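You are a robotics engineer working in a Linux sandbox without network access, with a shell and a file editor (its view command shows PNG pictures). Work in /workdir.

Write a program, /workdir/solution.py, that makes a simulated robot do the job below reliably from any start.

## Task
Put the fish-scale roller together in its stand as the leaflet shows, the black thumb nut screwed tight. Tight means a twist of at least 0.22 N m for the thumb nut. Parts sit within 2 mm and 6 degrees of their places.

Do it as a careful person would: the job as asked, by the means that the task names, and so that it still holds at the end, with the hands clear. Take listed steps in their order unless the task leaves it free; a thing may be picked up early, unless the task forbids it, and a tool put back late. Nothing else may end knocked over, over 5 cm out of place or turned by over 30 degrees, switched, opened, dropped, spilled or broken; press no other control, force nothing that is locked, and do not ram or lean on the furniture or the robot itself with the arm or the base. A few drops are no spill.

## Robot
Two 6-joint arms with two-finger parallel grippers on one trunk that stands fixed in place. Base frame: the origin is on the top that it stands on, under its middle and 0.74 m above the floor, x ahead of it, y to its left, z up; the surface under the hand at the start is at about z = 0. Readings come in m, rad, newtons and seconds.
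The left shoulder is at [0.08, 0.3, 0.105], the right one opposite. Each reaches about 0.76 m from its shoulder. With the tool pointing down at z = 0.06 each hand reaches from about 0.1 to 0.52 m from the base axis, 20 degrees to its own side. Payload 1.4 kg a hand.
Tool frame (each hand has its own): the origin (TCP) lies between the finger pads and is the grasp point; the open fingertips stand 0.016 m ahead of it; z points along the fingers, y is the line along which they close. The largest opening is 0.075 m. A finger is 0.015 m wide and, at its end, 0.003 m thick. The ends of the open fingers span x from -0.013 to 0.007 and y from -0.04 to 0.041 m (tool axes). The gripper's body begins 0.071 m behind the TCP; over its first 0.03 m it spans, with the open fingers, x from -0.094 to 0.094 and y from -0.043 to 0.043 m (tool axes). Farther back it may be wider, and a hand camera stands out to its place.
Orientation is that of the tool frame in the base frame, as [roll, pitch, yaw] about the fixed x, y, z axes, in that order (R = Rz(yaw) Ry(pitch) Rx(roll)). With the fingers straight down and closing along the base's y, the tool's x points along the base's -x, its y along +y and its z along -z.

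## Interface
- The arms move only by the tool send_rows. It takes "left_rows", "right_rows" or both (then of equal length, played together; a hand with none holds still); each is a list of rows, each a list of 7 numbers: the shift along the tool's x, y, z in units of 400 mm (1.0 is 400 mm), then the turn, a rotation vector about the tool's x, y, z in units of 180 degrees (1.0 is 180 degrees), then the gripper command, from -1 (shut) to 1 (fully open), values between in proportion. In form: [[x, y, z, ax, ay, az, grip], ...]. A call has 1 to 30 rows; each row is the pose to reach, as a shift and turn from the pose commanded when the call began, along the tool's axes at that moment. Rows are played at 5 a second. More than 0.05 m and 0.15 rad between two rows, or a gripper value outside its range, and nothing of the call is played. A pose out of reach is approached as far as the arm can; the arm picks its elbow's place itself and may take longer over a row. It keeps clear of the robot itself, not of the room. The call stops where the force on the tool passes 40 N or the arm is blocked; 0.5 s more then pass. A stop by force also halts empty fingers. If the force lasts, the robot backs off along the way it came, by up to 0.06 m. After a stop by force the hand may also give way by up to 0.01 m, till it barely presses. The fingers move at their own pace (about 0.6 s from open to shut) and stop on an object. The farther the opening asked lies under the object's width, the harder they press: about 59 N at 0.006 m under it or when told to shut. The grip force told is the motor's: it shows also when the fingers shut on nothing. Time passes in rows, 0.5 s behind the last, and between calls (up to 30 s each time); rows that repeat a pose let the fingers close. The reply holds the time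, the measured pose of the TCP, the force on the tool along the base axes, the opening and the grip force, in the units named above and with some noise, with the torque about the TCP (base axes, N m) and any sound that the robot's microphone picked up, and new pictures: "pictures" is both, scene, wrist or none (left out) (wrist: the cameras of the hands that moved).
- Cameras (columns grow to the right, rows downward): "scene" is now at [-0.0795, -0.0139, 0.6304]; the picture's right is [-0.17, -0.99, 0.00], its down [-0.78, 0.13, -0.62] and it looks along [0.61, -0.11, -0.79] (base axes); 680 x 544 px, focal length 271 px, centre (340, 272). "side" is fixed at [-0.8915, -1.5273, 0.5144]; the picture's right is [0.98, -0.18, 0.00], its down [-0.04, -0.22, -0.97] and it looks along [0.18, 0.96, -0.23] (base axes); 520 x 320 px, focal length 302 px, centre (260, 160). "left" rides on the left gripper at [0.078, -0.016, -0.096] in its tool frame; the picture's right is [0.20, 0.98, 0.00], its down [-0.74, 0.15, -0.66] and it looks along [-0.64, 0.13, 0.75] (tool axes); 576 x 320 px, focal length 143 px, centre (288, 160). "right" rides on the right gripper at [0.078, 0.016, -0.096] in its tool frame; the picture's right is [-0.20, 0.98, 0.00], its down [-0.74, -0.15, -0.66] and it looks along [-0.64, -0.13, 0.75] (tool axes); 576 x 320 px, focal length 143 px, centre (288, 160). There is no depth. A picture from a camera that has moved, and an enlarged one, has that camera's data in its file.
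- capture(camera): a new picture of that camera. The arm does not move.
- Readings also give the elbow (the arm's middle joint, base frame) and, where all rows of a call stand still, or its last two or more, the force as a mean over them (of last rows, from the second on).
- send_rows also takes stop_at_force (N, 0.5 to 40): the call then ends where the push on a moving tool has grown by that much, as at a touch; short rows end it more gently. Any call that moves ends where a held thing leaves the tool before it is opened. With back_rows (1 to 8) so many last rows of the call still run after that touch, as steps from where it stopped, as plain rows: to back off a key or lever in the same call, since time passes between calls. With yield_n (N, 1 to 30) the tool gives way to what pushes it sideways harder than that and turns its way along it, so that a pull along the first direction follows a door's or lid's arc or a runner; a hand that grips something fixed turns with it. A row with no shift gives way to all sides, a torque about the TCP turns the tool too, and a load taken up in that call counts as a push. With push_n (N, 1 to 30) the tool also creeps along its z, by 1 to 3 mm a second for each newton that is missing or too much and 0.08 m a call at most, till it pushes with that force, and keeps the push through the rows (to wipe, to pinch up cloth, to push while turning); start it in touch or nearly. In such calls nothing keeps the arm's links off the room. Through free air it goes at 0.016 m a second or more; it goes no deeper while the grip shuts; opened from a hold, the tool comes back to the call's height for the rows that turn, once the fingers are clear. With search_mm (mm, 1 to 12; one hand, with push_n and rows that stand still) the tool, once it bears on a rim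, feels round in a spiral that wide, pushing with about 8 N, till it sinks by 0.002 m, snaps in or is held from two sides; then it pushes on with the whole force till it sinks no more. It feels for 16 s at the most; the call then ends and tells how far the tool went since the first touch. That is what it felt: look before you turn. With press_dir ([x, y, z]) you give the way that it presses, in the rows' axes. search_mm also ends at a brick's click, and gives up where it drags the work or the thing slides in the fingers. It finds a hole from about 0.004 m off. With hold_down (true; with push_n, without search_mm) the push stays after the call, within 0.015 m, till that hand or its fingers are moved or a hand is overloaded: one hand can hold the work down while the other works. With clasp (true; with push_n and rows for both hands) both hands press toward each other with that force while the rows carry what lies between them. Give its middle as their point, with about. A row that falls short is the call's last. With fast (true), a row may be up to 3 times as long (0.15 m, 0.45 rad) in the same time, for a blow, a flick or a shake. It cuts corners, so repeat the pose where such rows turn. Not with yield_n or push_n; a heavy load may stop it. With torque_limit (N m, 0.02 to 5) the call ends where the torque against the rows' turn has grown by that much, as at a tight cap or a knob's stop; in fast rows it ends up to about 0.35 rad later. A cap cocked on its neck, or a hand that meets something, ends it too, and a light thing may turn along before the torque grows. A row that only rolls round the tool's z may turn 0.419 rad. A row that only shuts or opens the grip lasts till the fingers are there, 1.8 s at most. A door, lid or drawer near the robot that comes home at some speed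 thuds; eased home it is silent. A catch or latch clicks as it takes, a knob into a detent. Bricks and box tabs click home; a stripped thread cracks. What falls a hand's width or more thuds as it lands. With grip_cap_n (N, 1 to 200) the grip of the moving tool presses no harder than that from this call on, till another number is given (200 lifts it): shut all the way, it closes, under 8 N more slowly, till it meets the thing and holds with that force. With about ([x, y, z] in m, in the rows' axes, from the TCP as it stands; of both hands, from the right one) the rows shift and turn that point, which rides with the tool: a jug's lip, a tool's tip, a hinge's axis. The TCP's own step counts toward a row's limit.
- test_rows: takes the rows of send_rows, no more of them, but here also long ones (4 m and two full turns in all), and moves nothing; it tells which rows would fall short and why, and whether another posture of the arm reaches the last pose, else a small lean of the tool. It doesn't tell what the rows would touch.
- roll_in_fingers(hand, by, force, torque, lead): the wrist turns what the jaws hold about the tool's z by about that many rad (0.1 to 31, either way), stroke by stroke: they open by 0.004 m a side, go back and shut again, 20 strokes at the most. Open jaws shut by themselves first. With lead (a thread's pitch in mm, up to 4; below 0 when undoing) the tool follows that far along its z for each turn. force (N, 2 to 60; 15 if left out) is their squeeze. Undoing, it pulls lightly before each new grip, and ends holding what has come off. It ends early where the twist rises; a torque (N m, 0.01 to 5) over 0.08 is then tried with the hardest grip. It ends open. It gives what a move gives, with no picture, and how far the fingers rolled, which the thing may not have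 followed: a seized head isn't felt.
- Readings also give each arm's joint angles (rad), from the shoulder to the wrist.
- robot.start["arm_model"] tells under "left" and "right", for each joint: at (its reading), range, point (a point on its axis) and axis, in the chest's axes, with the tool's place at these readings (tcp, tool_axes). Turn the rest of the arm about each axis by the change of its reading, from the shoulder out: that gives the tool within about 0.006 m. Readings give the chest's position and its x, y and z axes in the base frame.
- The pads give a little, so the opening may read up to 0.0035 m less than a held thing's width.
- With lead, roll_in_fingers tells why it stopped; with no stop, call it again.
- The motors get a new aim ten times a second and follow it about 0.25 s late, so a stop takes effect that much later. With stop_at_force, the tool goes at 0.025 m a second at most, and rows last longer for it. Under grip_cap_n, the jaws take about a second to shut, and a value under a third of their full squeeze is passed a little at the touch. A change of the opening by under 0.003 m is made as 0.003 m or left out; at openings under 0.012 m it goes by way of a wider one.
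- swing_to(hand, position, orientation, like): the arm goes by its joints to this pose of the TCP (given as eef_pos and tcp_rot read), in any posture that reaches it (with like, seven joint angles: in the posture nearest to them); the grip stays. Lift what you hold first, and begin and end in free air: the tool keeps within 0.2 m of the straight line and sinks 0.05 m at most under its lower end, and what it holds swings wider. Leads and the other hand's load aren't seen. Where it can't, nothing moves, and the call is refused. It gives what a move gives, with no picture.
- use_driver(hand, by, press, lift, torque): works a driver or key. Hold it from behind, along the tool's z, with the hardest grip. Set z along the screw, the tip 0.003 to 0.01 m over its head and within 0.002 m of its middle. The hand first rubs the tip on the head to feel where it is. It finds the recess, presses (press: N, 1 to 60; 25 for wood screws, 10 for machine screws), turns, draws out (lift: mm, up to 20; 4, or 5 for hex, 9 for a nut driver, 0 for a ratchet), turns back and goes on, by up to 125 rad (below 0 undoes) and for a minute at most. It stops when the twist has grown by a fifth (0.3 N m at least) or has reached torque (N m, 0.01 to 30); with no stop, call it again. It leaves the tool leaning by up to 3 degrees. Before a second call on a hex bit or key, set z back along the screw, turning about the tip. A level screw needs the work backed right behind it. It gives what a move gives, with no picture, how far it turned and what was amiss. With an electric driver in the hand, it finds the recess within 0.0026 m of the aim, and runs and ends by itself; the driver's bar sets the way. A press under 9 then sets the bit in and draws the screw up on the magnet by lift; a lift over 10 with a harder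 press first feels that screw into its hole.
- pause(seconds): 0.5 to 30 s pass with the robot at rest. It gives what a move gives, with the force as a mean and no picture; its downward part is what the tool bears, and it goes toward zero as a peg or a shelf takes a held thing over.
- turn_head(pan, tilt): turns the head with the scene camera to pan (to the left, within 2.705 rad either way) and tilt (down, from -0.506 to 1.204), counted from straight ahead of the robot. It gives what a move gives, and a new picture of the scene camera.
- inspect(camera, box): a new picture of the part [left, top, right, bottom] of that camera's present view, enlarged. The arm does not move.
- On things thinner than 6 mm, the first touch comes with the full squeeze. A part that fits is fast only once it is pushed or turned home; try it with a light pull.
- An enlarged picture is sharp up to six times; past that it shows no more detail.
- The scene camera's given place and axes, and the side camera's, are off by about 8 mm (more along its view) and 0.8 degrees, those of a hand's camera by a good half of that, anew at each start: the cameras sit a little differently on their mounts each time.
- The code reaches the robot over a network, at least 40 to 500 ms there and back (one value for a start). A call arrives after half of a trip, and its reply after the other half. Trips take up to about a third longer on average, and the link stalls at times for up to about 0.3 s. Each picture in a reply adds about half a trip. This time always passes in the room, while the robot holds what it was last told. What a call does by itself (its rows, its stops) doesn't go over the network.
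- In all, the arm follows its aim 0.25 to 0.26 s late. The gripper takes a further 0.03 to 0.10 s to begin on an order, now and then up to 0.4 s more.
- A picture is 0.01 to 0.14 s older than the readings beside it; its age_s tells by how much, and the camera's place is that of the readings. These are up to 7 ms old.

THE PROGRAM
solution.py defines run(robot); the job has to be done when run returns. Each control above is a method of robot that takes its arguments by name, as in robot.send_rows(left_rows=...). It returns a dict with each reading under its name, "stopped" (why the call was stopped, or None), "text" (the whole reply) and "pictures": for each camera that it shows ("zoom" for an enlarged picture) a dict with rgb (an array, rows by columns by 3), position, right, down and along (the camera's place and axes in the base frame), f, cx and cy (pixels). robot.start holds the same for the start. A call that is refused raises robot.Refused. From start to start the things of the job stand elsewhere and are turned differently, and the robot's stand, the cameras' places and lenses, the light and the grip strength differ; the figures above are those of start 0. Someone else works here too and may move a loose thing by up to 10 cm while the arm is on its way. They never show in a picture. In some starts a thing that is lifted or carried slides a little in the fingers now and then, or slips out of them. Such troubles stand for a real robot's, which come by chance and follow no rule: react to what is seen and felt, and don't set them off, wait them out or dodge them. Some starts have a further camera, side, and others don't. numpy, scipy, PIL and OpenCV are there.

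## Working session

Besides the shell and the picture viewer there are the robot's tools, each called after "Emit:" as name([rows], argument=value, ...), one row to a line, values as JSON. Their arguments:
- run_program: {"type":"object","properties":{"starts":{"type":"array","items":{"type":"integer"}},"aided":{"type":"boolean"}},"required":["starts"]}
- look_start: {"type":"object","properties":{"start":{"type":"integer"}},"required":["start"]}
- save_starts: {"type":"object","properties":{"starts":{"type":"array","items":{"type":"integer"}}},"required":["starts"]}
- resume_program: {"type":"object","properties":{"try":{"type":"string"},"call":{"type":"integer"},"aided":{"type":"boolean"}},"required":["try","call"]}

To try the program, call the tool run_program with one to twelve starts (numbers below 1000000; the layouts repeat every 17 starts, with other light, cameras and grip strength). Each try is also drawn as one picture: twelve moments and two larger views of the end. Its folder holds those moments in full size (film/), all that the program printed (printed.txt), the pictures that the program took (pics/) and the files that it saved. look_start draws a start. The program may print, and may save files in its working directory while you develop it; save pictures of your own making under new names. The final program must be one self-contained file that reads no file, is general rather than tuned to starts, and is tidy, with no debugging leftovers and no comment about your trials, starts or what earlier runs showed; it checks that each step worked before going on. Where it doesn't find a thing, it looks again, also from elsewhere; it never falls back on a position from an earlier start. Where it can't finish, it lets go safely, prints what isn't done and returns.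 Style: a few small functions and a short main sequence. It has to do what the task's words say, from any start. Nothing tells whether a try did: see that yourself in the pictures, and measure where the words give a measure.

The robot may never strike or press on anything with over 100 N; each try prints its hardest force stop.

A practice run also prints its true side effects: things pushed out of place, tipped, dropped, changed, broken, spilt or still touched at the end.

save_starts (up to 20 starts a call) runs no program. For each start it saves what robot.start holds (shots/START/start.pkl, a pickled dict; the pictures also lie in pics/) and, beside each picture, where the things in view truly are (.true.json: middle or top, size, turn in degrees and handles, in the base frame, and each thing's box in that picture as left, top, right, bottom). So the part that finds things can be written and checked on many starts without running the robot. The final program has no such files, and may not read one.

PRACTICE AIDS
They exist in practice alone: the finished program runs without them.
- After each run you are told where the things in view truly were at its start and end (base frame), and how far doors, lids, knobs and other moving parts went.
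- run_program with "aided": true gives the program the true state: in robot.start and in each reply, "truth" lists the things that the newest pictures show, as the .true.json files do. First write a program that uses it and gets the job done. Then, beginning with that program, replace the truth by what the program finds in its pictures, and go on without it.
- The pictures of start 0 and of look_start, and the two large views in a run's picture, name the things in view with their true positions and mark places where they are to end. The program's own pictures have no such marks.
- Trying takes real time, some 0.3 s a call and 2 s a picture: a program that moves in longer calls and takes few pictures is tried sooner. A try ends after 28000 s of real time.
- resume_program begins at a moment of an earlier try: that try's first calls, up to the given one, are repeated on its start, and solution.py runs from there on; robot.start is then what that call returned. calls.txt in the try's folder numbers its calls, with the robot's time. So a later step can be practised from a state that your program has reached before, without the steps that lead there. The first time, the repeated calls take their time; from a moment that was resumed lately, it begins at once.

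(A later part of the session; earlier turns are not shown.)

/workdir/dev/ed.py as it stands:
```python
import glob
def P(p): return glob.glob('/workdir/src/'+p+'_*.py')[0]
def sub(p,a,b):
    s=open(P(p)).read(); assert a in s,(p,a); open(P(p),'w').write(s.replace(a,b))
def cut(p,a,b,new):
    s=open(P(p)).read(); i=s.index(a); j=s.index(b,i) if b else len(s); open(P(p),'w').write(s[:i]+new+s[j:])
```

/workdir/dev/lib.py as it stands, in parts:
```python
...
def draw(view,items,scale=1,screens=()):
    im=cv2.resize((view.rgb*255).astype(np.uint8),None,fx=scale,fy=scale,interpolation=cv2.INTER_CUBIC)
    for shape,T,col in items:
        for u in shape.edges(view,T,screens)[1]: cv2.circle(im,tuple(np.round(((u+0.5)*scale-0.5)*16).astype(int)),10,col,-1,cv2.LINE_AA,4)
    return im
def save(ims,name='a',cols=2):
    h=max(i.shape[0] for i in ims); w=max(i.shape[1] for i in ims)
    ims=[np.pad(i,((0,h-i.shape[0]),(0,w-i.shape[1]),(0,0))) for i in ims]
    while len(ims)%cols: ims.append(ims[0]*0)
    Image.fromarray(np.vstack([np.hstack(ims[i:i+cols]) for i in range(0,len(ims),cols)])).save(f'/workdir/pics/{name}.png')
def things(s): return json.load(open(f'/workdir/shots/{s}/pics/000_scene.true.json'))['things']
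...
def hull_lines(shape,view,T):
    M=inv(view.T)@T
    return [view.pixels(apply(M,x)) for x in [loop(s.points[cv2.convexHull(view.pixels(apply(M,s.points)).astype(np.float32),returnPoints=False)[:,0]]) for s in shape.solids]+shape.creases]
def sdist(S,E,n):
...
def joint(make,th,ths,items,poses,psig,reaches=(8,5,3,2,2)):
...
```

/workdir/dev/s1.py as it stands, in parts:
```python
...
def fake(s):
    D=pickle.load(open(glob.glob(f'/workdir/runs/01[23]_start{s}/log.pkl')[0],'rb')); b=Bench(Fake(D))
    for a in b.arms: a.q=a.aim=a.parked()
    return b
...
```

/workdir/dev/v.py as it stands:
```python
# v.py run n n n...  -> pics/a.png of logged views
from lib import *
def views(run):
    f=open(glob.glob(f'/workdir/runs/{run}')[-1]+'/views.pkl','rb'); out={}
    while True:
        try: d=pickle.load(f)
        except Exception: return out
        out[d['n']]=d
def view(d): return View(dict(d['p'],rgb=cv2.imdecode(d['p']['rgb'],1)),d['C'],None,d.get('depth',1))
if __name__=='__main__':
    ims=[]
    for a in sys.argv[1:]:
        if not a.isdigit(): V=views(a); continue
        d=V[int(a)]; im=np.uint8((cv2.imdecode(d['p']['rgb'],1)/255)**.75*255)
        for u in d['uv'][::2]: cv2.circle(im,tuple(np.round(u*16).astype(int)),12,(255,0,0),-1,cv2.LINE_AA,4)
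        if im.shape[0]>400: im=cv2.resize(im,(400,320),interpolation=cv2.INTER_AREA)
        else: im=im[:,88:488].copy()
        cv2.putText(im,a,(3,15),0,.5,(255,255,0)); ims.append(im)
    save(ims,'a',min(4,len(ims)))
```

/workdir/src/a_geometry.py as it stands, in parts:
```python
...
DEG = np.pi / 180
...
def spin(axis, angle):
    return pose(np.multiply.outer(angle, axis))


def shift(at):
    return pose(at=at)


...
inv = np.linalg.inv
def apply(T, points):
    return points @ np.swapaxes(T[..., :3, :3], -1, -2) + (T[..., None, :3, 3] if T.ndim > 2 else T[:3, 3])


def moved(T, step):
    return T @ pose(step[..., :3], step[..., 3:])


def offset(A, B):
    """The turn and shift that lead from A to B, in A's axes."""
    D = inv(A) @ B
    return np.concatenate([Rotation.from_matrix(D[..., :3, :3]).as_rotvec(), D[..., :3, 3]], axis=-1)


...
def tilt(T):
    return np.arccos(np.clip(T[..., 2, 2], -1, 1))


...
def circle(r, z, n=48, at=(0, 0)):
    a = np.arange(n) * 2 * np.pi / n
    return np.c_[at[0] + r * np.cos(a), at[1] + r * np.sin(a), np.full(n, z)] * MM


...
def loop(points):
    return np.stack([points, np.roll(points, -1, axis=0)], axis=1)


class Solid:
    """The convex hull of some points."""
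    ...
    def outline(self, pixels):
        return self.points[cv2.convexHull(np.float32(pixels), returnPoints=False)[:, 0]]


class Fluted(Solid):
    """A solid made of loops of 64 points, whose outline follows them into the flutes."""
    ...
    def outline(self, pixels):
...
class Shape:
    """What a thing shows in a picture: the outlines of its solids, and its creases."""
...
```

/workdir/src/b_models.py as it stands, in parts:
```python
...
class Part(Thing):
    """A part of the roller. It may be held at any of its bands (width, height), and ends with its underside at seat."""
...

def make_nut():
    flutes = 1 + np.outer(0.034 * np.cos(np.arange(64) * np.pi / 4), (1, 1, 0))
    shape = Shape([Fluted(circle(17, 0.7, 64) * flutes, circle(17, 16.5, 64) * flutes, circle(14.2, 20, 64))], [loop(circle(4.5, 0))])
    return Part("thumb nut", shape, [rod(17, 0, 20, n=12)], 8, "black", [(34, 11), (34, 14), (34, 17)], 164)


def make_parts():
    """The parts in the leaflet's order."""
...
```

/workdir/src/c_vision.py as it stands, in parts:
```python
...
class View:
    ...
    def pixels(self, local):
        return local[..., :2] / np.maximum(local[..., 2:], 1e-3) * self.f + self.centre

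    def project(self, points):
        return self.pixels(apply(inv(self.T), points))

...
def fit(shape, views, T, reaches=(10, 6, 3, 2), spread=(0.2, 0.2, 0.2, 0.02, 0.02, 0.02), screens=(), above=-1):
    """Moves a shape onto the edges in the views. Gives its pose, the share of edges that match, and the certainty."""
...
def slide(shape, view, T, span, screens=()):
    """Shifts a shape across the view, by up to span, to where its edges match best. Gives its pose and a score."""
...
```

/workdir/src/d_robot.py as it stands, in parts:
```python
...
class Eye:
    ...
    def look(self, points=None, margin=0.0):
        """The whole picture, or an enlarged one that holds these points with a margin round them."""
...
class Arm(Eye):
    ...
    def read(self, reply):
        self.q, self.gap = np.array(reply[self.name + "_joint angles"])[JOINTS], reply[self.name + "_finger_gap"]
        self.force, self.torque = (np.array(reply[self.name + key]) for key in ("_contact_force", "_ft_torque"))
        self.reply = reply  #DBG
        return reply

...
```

View /workdir/pics/a.png

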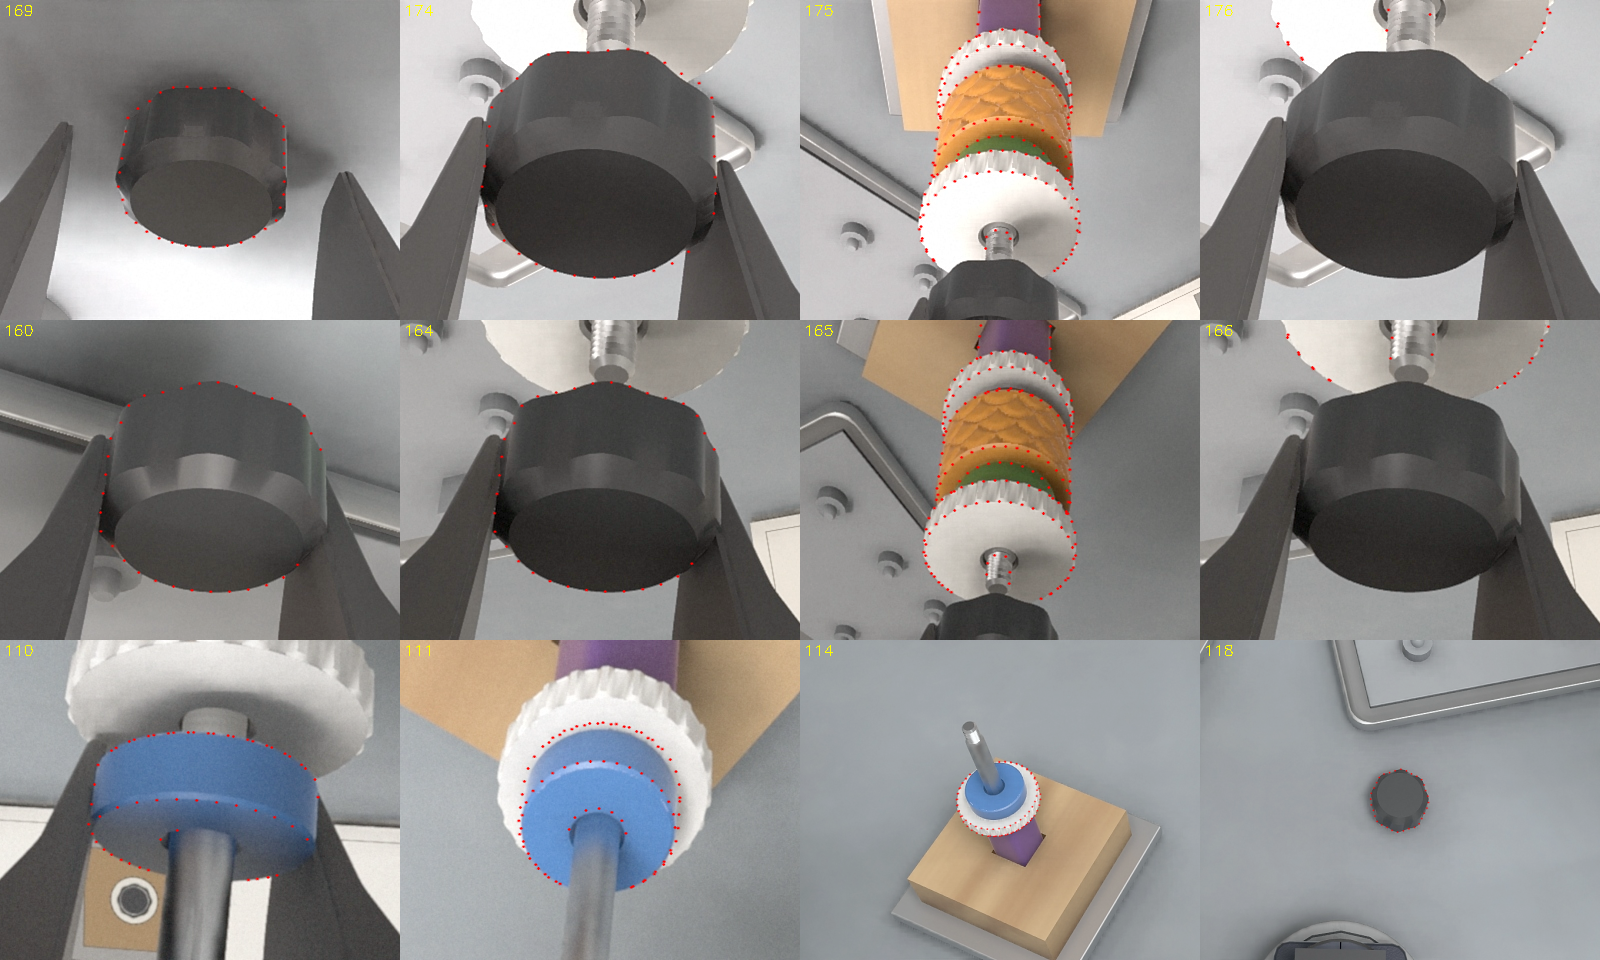

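```bash
cd /workdir/dev; cat r1.py; python3 -c "
from lib import *
for t in things(12)+things(10):
    if 'nut' in t['name'] or 'spacer' in t['name']: print(t)
"; cat > n4.py <<'EOF'
from v import *
V=views('024*12'); W=views('024*10')
ims=[cv2.resize(np.uint8((cv2.imdecode(d['p']['rgb'],1)/255)**.55*255)[:,100:476],None,fx=2,fy=2,interpolation=cv2.INTER_CUBIC) for d in (V[168],V[170],W[158],W[160])]
save(ims,'a',2)
EOF
python3 n4.py; grep "measure thumb nut left" ../runs/024_start1[02]/dbg.txt | cut -c1-120
```

```text
from lib import *
from v import views,view
def small(d,res=3500):
    p=dict(d['p']); rgb=cv2.imdecode(p['rgb'],1); k=res*apply(inv(d['C']),d['T'][:3,3])[2]/p['f']
    if k<1:
        n=round(32*k); k=n/32; rgb=cv2.resize(rgb,None,fx=k,fy=k,interpolation=cv2.INTER_AREA)
        for key in('f','cx','cy'): p[key]*=k
    return View(dict(p,rgb=rgb),d['C'])
if __name__=='__main__':
  D=[d for r in('020*6','020*11','014*6') for d in views(r).values() if d['eye']!='scene']
  for p in make_parts()[1:4]:
    ds=[d for d in D if d['name']==p.name]
    sc=lambda d:[(Solid(q),P) for q,P in d['screens'] if np.linalg.norm(P[:3,3]-d['tool'][:3,3])<.001]
    print(p.name,len(ds))
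    for f in(view,small,lambda d:small(d,2500)): print(np.percentile([fit(p.shape,[f(d)],d['T'],(5,3,2,2),screens=sc(d))[1] for d in ds],[0,10,50,90]))
    h=p.height*1000
    def make(t):
        r,c,h,rt,r1=t
        return Shape([rod(r,0,h,c)],[loop(circle(rt,h)),loop(circle(r1,h))])
    ds=ds[::2]
    joint(make,[p.bands[0,0]*500,.6,h,p.bands[0,0]*500-.6,5.6],[.01,.5,.5,.5,.5],[(small(d),k,sc(d)) for k,d in enumerate(ds)],[d['T'] for d in ds],[.1]*3+[.005]*3,(4,3,3,2,2))
{'name': 'narrow spacer', 'centre': [0.3, -0.03, 0.023], 'size': [0.034, 0.034, 0.01], 'yaw': -77.0, 'tilt': 0, 'foot_top_z': [0.018, 0.028], 'box': [353, 264, 367, 277]}
{'name': 'wide spacer', 'centre': [0.299, -0.171, 0.016], 'size': [0.034, 0.034, 0.016], 'yaw': 10.0, 'tilt': 0, 'foot_top_z': [0.008, 0.024], 'box': [409, 267, 425, 282]}
{'name': 'thumb nut', 'centre': [0.116, -0.077, 0.01], 'size': [0.034, 0.034, 0.02], 'yaw': -142.0, 'tilt': 0, 'foot_top_z': [0.0, 0.02], 'box': [372, 338, 390, 356]}
{'name': 'narrow spacer', 'centre': [0.278, -0.041, 0.023], 'size': [0.034, 0.034, 0.01], 'yaw': -102.0, 'tilt': 0, 'foot_top_z': [0.018, 0.028], 'box': [372, 238, 387, 253]}
{'name': 'wide spacer', 'centre': [0.118, -0.036, 0.008], 'size': [0.034, 0.034, 0.016], 'yaw': 1.0, 'tilt': 0, 'foot_top_z': [0.0, 0.016], 'box': [363, 304, 380, 322]}
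{'name': 'thumb nut', 'centre': [0.094, -0.118, 0.01], 'size': [0.034, 0.034, 0.02], 'yaw': 55.0, 'tilt': 0, 'foot_top_z': [0.0, 0.02], 'box': [401, 319, 420, 337]}
../runs/024_start10/dbg.txt:  measure thumb nut left 0.60 0.99 [ 4.  -1.2  0.7 -3.1 -2.1 -8.7] #156 t606
../runs/024_start10/dbg.txt:  measure thumb nut left 0.70 0.99 [ 2.1  9.9  2.4 -0.9  3.3 -1.5] #157 t609
../runs/024_start10/dbg.txt:  measure thumb nut left 0.82 0.99 [ 1.6 -0.1  1.  -0.6  0.3 -0.5] #158 t612
../runs/024_start10/dbg.txt:  measure thumb nut left 0.81 0.99 [ 0.2  0.1 -0.2  0.1  0.8  0.3] #159 t614
../runs/024_start10/dbg.txt:  measure thumb nut left 0.83 0.83 [-0.4  4.2 -3.8  3.   0.7 -1. ] #160 t625
../runs/024_start10/dbg.txt:  measure thumb nut left 0.95 0.83 [-0.4  0.3 -0.   0.  -0.1 -0. ] #161 t630
../runs/024_start10/dbg.txt:  measure thumb nut left 0.92 0.83 [-0.  -0.2  0.8  0.1 -0.1 -0.1] #164 t636
../runs/024_start12/dbg.txt:  measure thumb nut left 0.69 0.99 [ 3.3 -0.4 -1.  -4.6 -1.  -0.3] #166 t694
../runs/024_start12/dbg.txt:  measure thumb nut left 0.76 0.99 [ 1.6 -3.5  2.1  1.6  0.4 -0.7] #167 t697
../runs/024_start12/dbg.txt:  measure thumb nut left 0.71 0.99 [-0.1  3.5 -1.6 -1.2  0.6  0.3] #168 t700
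../runs/024_start12/dbg.txt:  measure thumb nut left 0.72 0.99 [-0.9 -1.3 -4.1  0.9 -0.6  1. ] #169 t703
../runs/024_start12/dbg.txt:  measure thumb nut left 0.77 0.96 [ 0.2 -1.1  4.7 -1.  -1.1 -0.3] #170 t712
../runs/024_start12/dbg.txt:  measure thumb nut left 0.82 0.95 [ 0.1 -0.3  1.4  0.1 -0.1  0.1] #171 t720
../runs/024_start12/dbg.txt:  measure thumb nut left 0.79 0.95 [ 0.1  0.1 -0.2 -0.1  0.1 -0. ] #174 t726
```

View /workdir/pics/a.png

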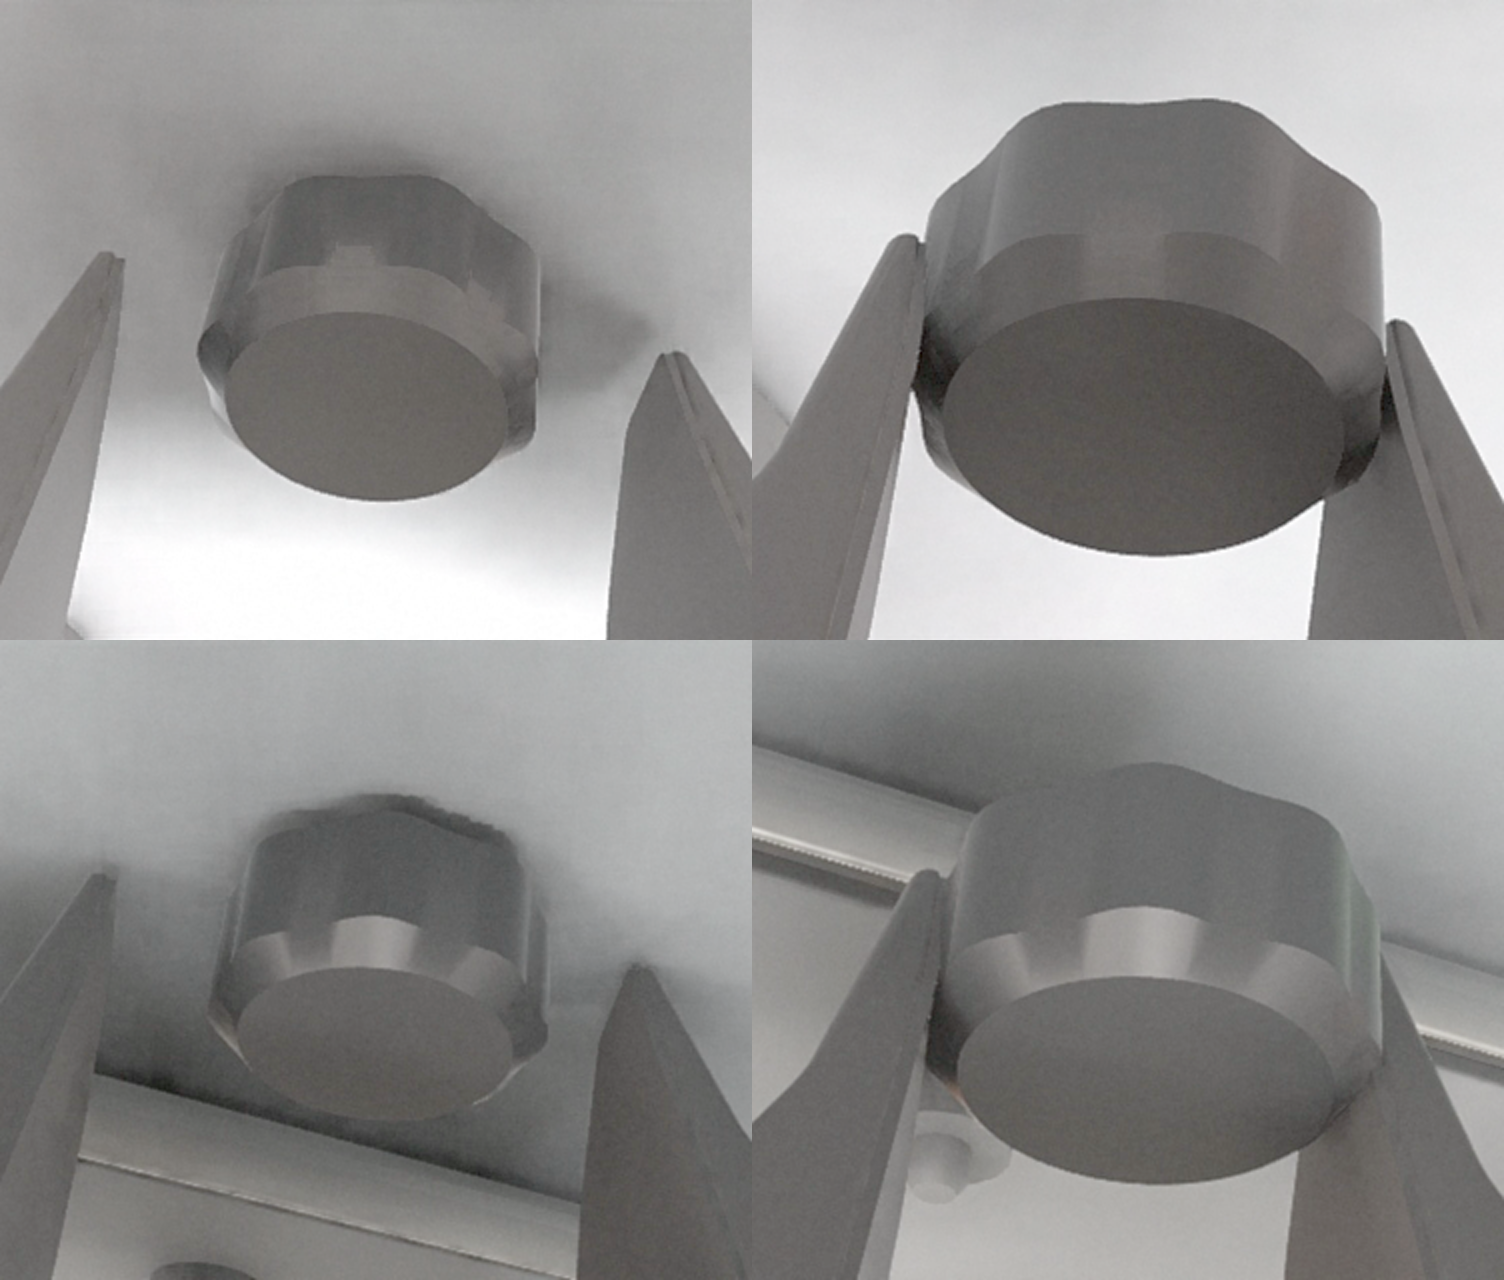

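```bash
cd /workdir/dev; python3 - <<'EOF'
s=open('lib.py').read()
s=s.replace("loop(s.points[cv2.convexHull(view.pixels(apply(M,s.points)).astype(np.float32),returnPoints=False)[:,0]])","loop(s.outline(view.pixels(apply(M,s.points))))")
open('lib.py','w').write(s)
EOF
cat > n5.py <<'EOF'
from v import *
D=[d for r in('024*12','024*10') for d in views(r).values() if d['eye']!='scene' and d['name']=='thumb nut']
sc=lambda d:[(Solid(q),P) for q,P in d['screens'] if np.linalg.norm(P[:3,3]-d['tool'][:3,3])<.001]
a=np.arange(64)*np.pi/4
def make(t):
    dep,h2,z0,z1,rt,H=t
    fl=1+np.outer(dep/17*(np.cos(a)-1)/2+h2/17*(np.cos(2*a)-1),(1,1,0))
    return Shape([Fluted(circle(17,z0,64)*fl,circle(17,z1,64)*fl,circle(rt,H,64))],[loop(circle(rt,H))])
t0=[1.3,0,0,16.5,13.7,20]
P=[]
for d in D:
    v=view(d); T=shift((d['C']-d['T'])[:3,3]*.035)@d['T']
    r=max((fit(make(t0),[v],T@spin(Z,y*DEG),(10,6,4,3,2),screens=sc(d)) for y in(0,-15,15)),key=lambda f:f[1]); P.append(r[0])
for sig in ([.5,.2,.01,1,1,.01],[.5,.2,1,1,1,.01]):
  th,Q=joint(make,t0,sig,[(view(d),k,sc(d)) for k,d in enumerate(D)],P,[.1]*3+[.005]*3,(5,4,3,3,2,2))
  for d,T in zip(D,Q): print(d['n'],round(fit(make(th),[view(d)],T,(3,2),screens=sc(d))[1],2),(T[:3,3]*1000).round(1),round(tilt(T)/DEG,1),(apply(inv(d['tool'])@T,Z*.014)*1000).round(1))
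save([draw(view(d),[(make(th),T,(255,0,0))],2,sc(d)) for d,T in list(zip(D,Q))[2::3]],'a',2)
EOF
python3 n5.py
```

```text
th [1.2, -0.09, 0.0, 16.48, 13.48, 20.0] 
sd [0.08, 0.04, 0.01, 0.13, 0.08, 0.01] 
inliers by group {0: 0.57, 1: 0.47}
166 0.41 [111.7 -78.9   6.3] 14.5 [ 5.7  3.  58.9]
167 0.5 [110.4 -78.9   3.6] 5.8 [ 8.3 -2.1 28.7]
168 0.62 [108.1 -80.    2.5] 6.2 [-0.4 -2.7  7.8]
169 0.55 [107.7 -80.3   2.3] 5.5 [-0.2 -1.   6.8]
170 0.6 [106.5 -81.   51. ] 5.3 [-1.2  0.2  9.4]
171 0.61 [228.7 150.1 198.9] 3.3 [1.  1.1 6.8]
174 0.6 [226.7 152.2 187.6] 4.0 [-1.3  0.2  9.6]
156 0.49 [  87.3 -123.9    0.2] 1.6 [30.4 -6.7 57.2]
157 0.65 [  84.7 -122.1   -0. ] 1.4 [15.1  2.6 28.7]
158 0.67 [  85.2 -122.    -1.2] 1.1 [3.7 0.7 6.2]
159 0.65 [  84.9 -121.3   -0.8] 1.0 [2.8 1.9 5.7]
160 0.63 [  90.4 -119.8   46. ] 6.0 [-2.1  1.6 11.1]
161 0.64 [191.3 135.8 197.5] 1.0 [-2.3  1.7 11.5]
164 0.64 [190.7 135.4 192.3] 1.9 [-2.4  1.7 11.6]
th [0.92, -0.11, 1.63, 16.7, 13.69, 20.0] 
sd [0.08, 0.02, 0.12, 0.13, 0.07, 0.01] 
inliers by group {0: 0.63, 1: 0.51}
166 0.46 [111.5 -78.8   5.8] 10.3 [ 6.5  2.7 58.9]
167 0.54 [110.7 -78.8   3.9] 3.0 [ 9.2 -2.2 28.2]
168 0.65 [109.4 -79.7   3.3] 3.7 [ 1.1 -2.7  6.6]
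169 0.62 [109.4 -79.9   3.3] 3.5 [ 1.6 -1.3  5.2]
170 0.67 [108.7 -80.7  52.4] 4.3 [0.9 0.2 7.5]
171 0.61 [227.1 151.  199.7] 3.6 [2.8 0.3 5.3]
174 0.69 [224.9 153.5 188.6] 4.7 [0.7 0.1 7.8]
156 0.69 [  86.  -124.3    0.9] 1.4 [30.9 -6.9 56.2]
157 0.71 [  84.3 -122.3    0.1] 2.0 [15.3  2.5 28.5]
158 0.73 [  85.1 -122.    -1.3] 1.5 [3.7 0.8 6.3]
159 0.67 [  85.1 -121.4   -1. ] 1.4 [2.5 2.  6. ]
160 0.63 [  88.9 -120.    46.6] 3.7 [-0.3  1.6  9.7]
161 0.72 [189.8 137.  198.2] 2.2 [-0.4  1.6  9.9]
164 0.69 [189.2 136.7 193. ] 2.8 [-0.5  1.6 10. ]
```

View /workdir/pics/a.png

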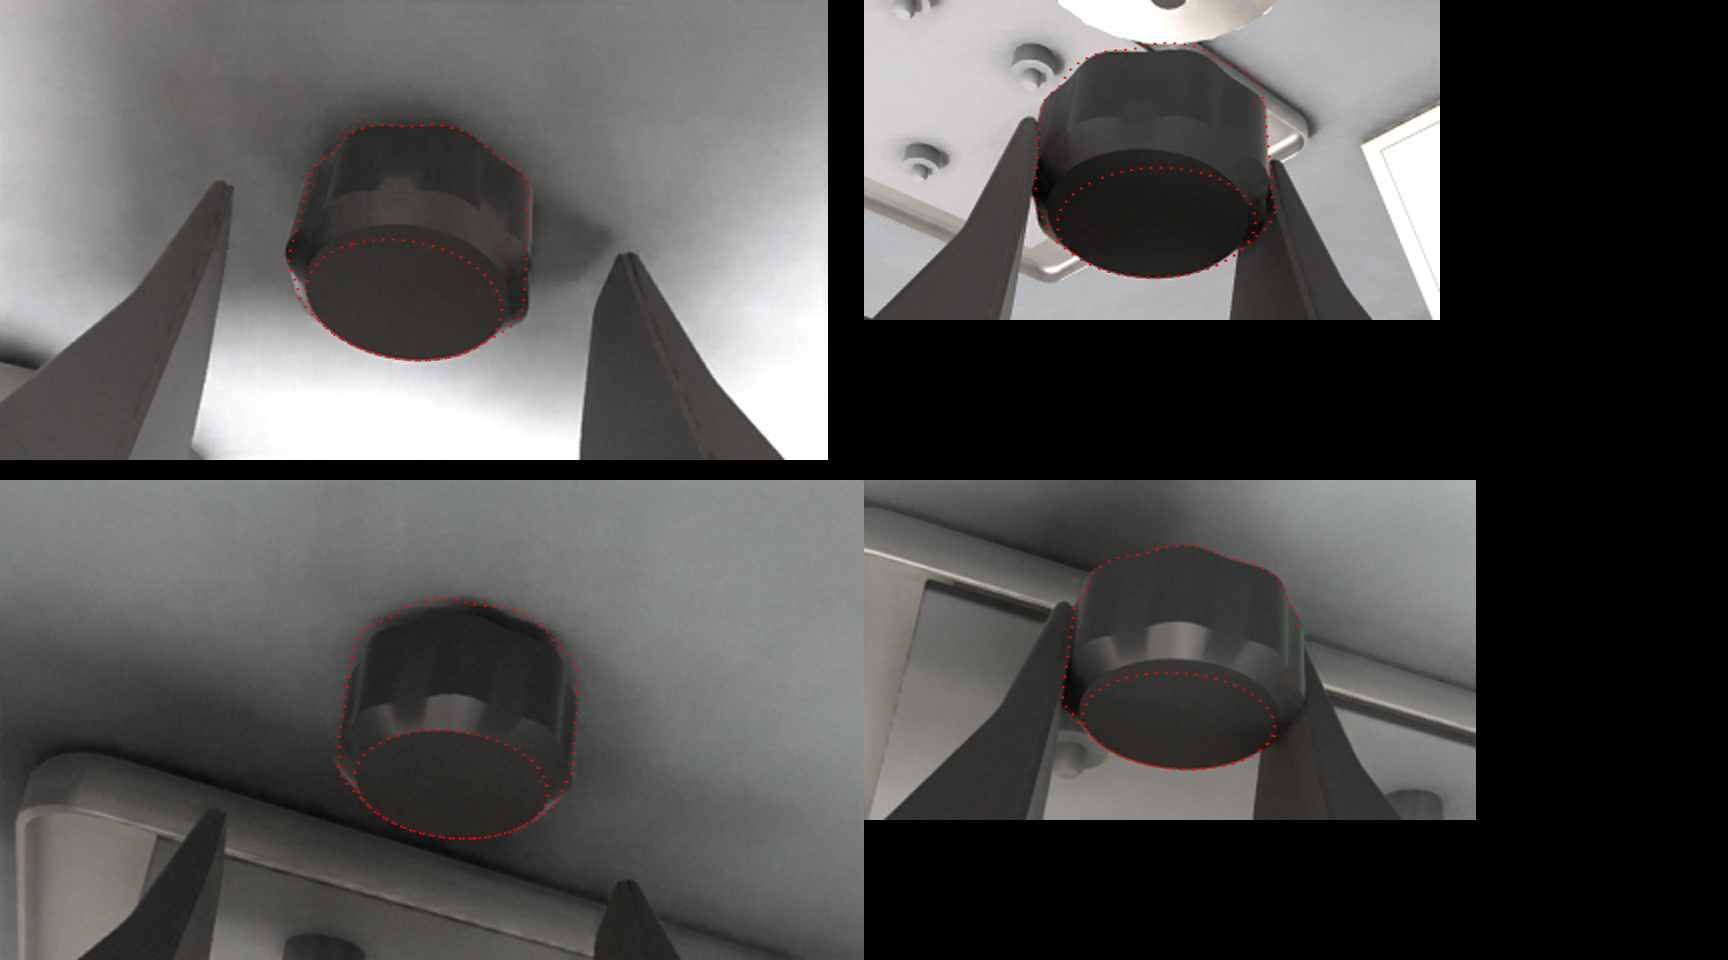

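```bash
cd /workdir/dev; sed -i 's/t0=\[1.3,0,0,16.5,13.7,20\]/t0=[1.3,0,3.5,17,14.4,20]/; s/for sig in (.*/for sig in ([.5,.2,1,1,1,.01],):/; s/for y in(0,-15,15))/for y in(0,-15,15) for T in (T,level(T)@shift(Z*T[2,3]),shift(Z*-.002)@T))/' n5.py; sed -i 's/,2,sc(d)) for d,T/,1,sc(d)) for d,T/; s/\[2::3\]\],.a.,2)/[2::3]],"a",4)/' n5.py; python3 n5.py
```

```text
Traceback (most recent call last):
  File "/workdir/dev/n5.py", line 13, in <module>
    r=max((fit(make(t0),[v],T@spin(Z,y*DEG),(10,6,4,3,2),screens=sc(d)) for y in(0,-15,15) for T in (T,level(T)@shift(Z*T[2,3]),shift(Z*-.002)@T)),key=lambda f:f[1]); P.append(r[0])
  File "/workdir/dev/n5.py", line 13, in <genexpr>
    r=max((fit(make(t0),[v],T@spin(Z,y*DEG),(10,6,4,3,2),screens=sc(d)) for y in(0,-15,15) for T in (T,level(T)@shift(Z*T[2,3]),shift(Z*-.002)@T)),key=lambda f:f[1]); P.append(r[0])
                                                                                                     ^
UnboundLocalError: cannot access local variable 'T' where it is not associated with a value
```

View /workdir/pics/a.png

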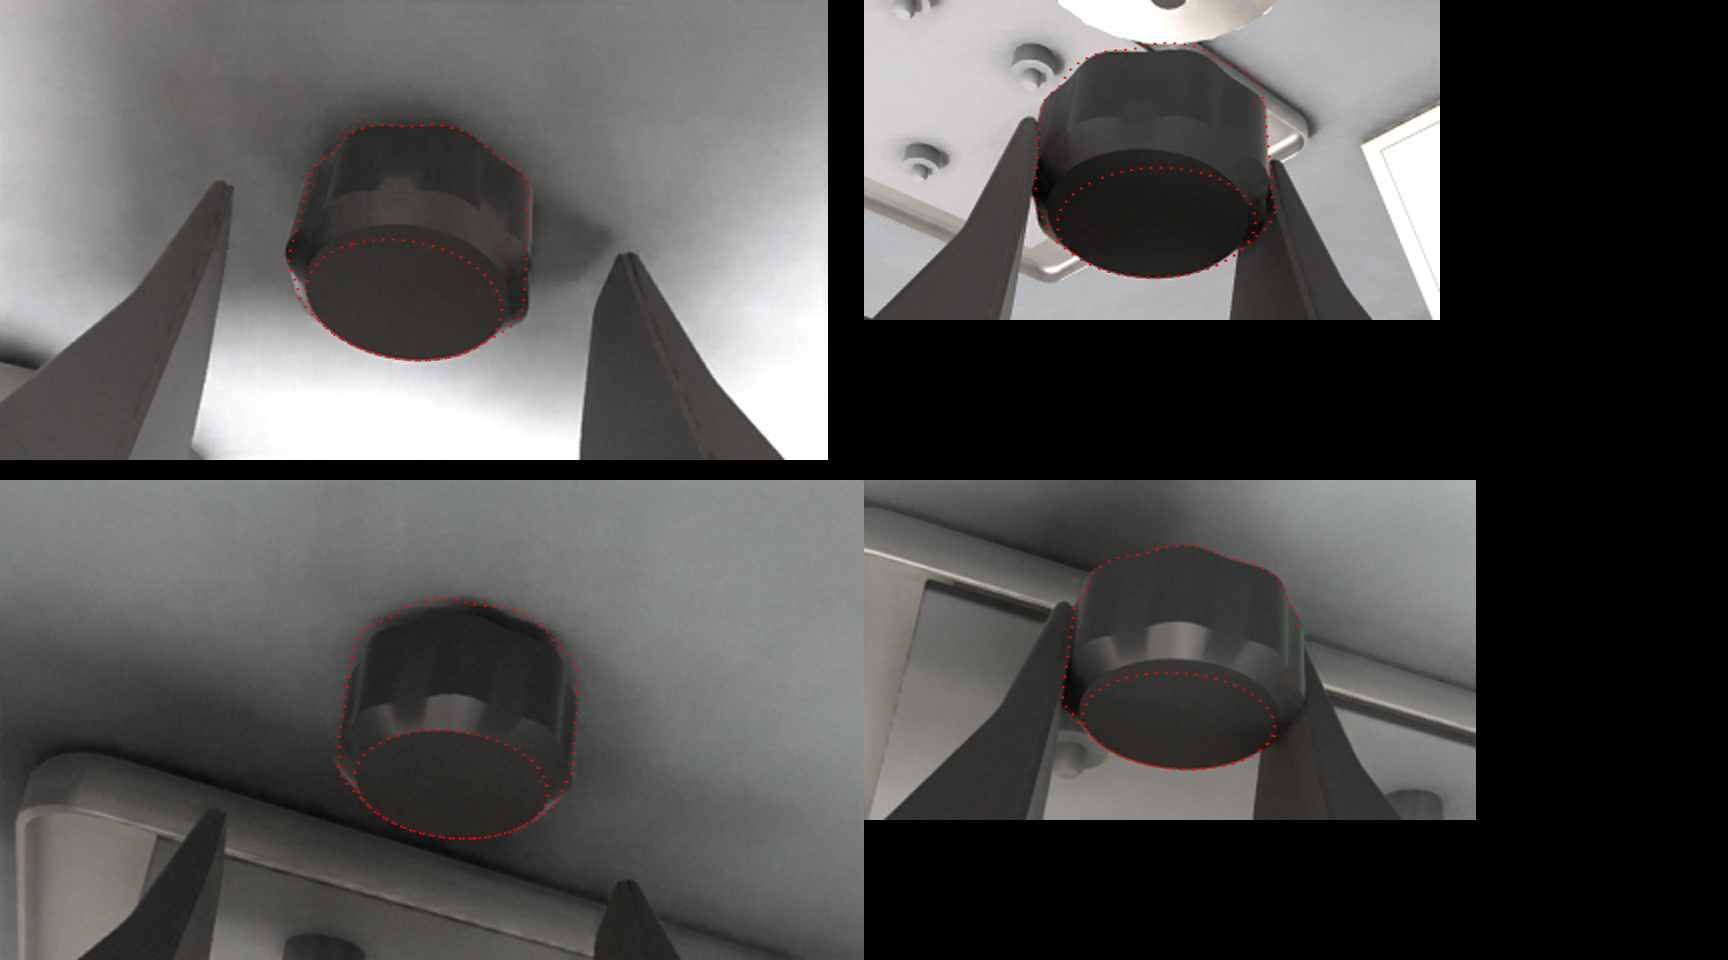

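```bash
cd /workdir/dev; sed -i 's/for T in (T,level(T)@shift(Z\*T\[2,3\]),shift(Z\*-.002)@T))/for T in SS)/; s/^    r=max/    SS=(T,level(T)@shift(Z*T[2,3]),shift(Z*-.002)@T)\n    r=max/' n5.py; python3 n5.py
```

```text
th [1.09, -0.02, 4.13, 17.23, 13.73, 20.0] 
sd [0.05, 0.02, 0.08, 0.04, 0.04, 0.01] 
inliers by group {0: 0.79, 1: 0.84}
166 0.76 [111.4 -79.6   6.6] 0.8 [ 8.3  1.9 57.5]
167 0.93 [112.2 -79.1   5.3] 0.6 [10.9 -2.6 26.2]
168 0.95 [112.3 -79.3   5.4] 0.8 [ 4.3 -3.2  3.7]
169 0.88 [112.3 -79.6   5.1] 0.8 [ 4.7 -1.8  2.5]
170 0.91 [111.1 -80.4  54.1] 0.6 [ 3.9 -0.8  5. ]
171 0.98 [227.2 151.2 199.7] 8.2 [ 3.8 -0.8  5. ]
174 0.98 [222.5 155.2 190.1] 8.9 [ 3.8 -0.8  5. ]
156 0.67 [  84.5 -124.4    1.8] 2.0 [31.5 -7.1 54.8]
157 0.73 [  84.6 -122.3   -0.1] 1.9 [15.1  2.6 28.8]
158 0.82 [  84.6 -122.2   -1. ] 1.8 [4.  0.7 5.9]
159 0.77 [  84.6 -121.5   -0.7] 1.7 [2.9 1.9 5.6]
160 0.81 [  84.8 -120.6   49. ] 1.4 [3.5 0.9 6. ]
161 0.88 [186.4 139.7 200. ] 5.3 [3.4 0.9 6.1]
164 0.88 [185.7 139.5 194.9] 5.9 [3.4 0.9 6.1]
```

```bash
cd /workdir/dev; python3 - <<'EOF'
from ed import *
cut('b','def make_nut','    return Part("thumb','''def make_nut():
    flutes = 1 + np.outer(0.033 * (np.cos(np.arange(64) * np.pi / 4) - 1), (1, 1, 0))
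    knob = Fluted(circle(17, 4.1, 64) * flutes, circle(17, 17.2, 64) * flutes, circle(13.7, 20, 64))
    shape = Shape([knob], [loop(circle(13.7, 20)), loop(circle(4.5, 0))])
''')
EOF
cat > n6.py <<'EOF'
from s1 import *
ims=[]
for s in range(17):
    t=[t for t in things(s) if t['name']=='thumb nut'][0]; print(s,t['tilt'],t['foot_top_z'],end='; ')
    if s in (0,5,7,9,11,14,16,4):
        b=fake(s); T=pickle.load(open(f'lay{s}.pkl','rb')); v=b.head.look(np.array(t['centre']),.04); u=v.project(np.array(t['centre'])).astype(int)
        im=np.pad(np.uint8(v.rgb**.55*255),((110,110),(110,110),(0,0)))[u[1]:u[1]+220,u[0]:u[0]+220]; ims.append(cv2.resize(im,(330,330),interpolation=cv2.INTER_CUBIC))
save(ims,'a',4)
EOF
python3 n6.py
```

```text
0 5 [0.007, 0.031]; 1 0 [0.0, 0.02]; 2 0 [0.0, 0.02]; 3 0 [0.0, 0.02]; 4 0 [0.0, 0.02]; 5 5 [0.007, 0.031]; 6 0 [0.008, 0.028]; 7 24 [-0.005, 0.033]; 8 0 [0.0, 0.02]; 9 4 [0.007, 0.03]; 10 0 [0.0, 0.02]; 11 0 [0.008, 0.028]; 12 0 [0.0, 0.02]; 13 0 [0.0, 0.02]; 14 0 [0.008, 0.028]; 15 0 [0.0, 0.02]; 16 26 [-0.005, 0.033]; 
```

View /workdir/pics/a.png

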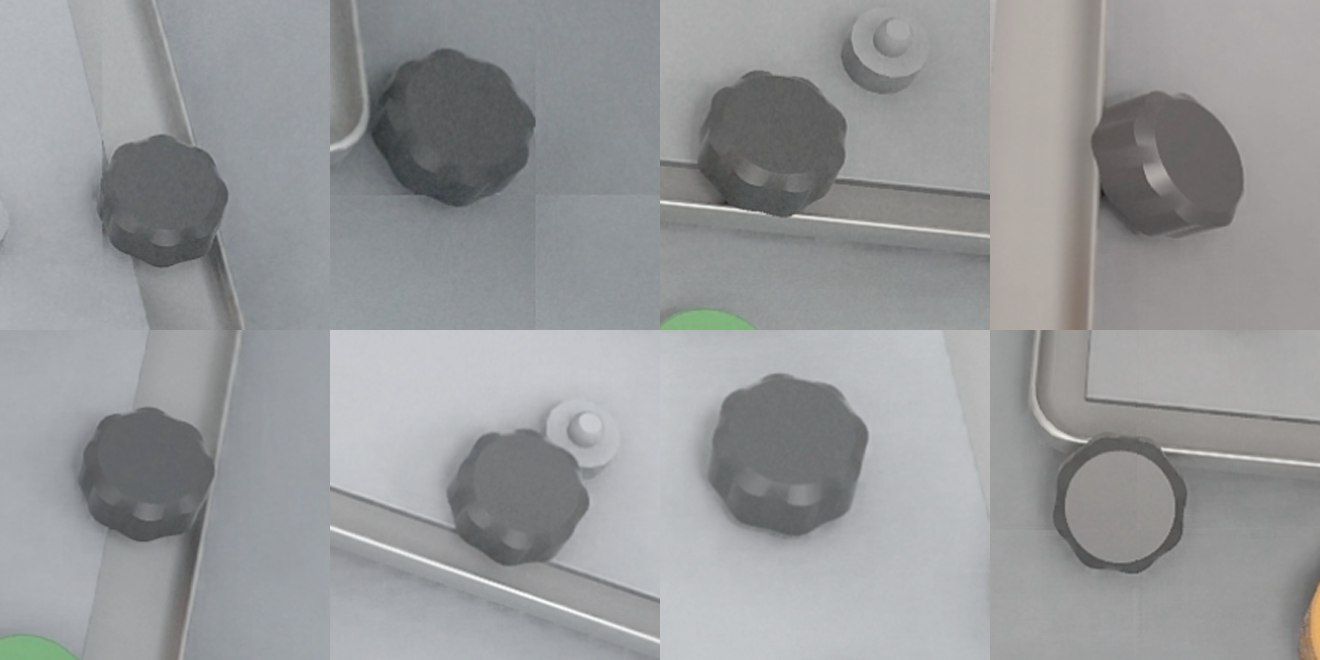

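```bash
cd /workdir/dev; cat > n7.py <<'EOF'
from v import *
d=views('024*3')[111]; v=view(d); p=make_parts()[2]; sc=[(Solid(q),P) for q,P in d['screens']]
print(v.f,v.size,d['depth'])
G=moved(d['T'],-np.array([.2,.3,0,-.2,3.5,4.1])/U); ims=[]
for T0,re_ in((G,(2,)),(G,(5,3,2,2)),(G,(18,12,8,5,3,2,2)),(slide(p.shape,v,G,.012,sc)[0],(5,3,2,2))):
    T,m,_=fit(p.shape,[v],T0,re_,(.15,.15,.001,.008,.008,.008),sc); print(m,offset(G,T)*U); ims.append(draw(v,[(p.shape,T,(255,0,0))],2,sc)[:,170:-170])
save(ims,'a',4)
EOF
python3 n7.py
```

```text
526.8 [432 240] 0.1564417295398438
0.6666666666666666 [-0.99  0.47 -0.   -0.06  1.46  2.06]
0.5 [ 0.19  0.39 -0.   -0.19  3.48  4.1 ]
0.4782608695652174 [ 0.23  0.4  -0.   -0.19  3.51  4.13]
0.4782608695652174 [ 0.23  0.38 -0.   -0.19  3.5   4.11]
```

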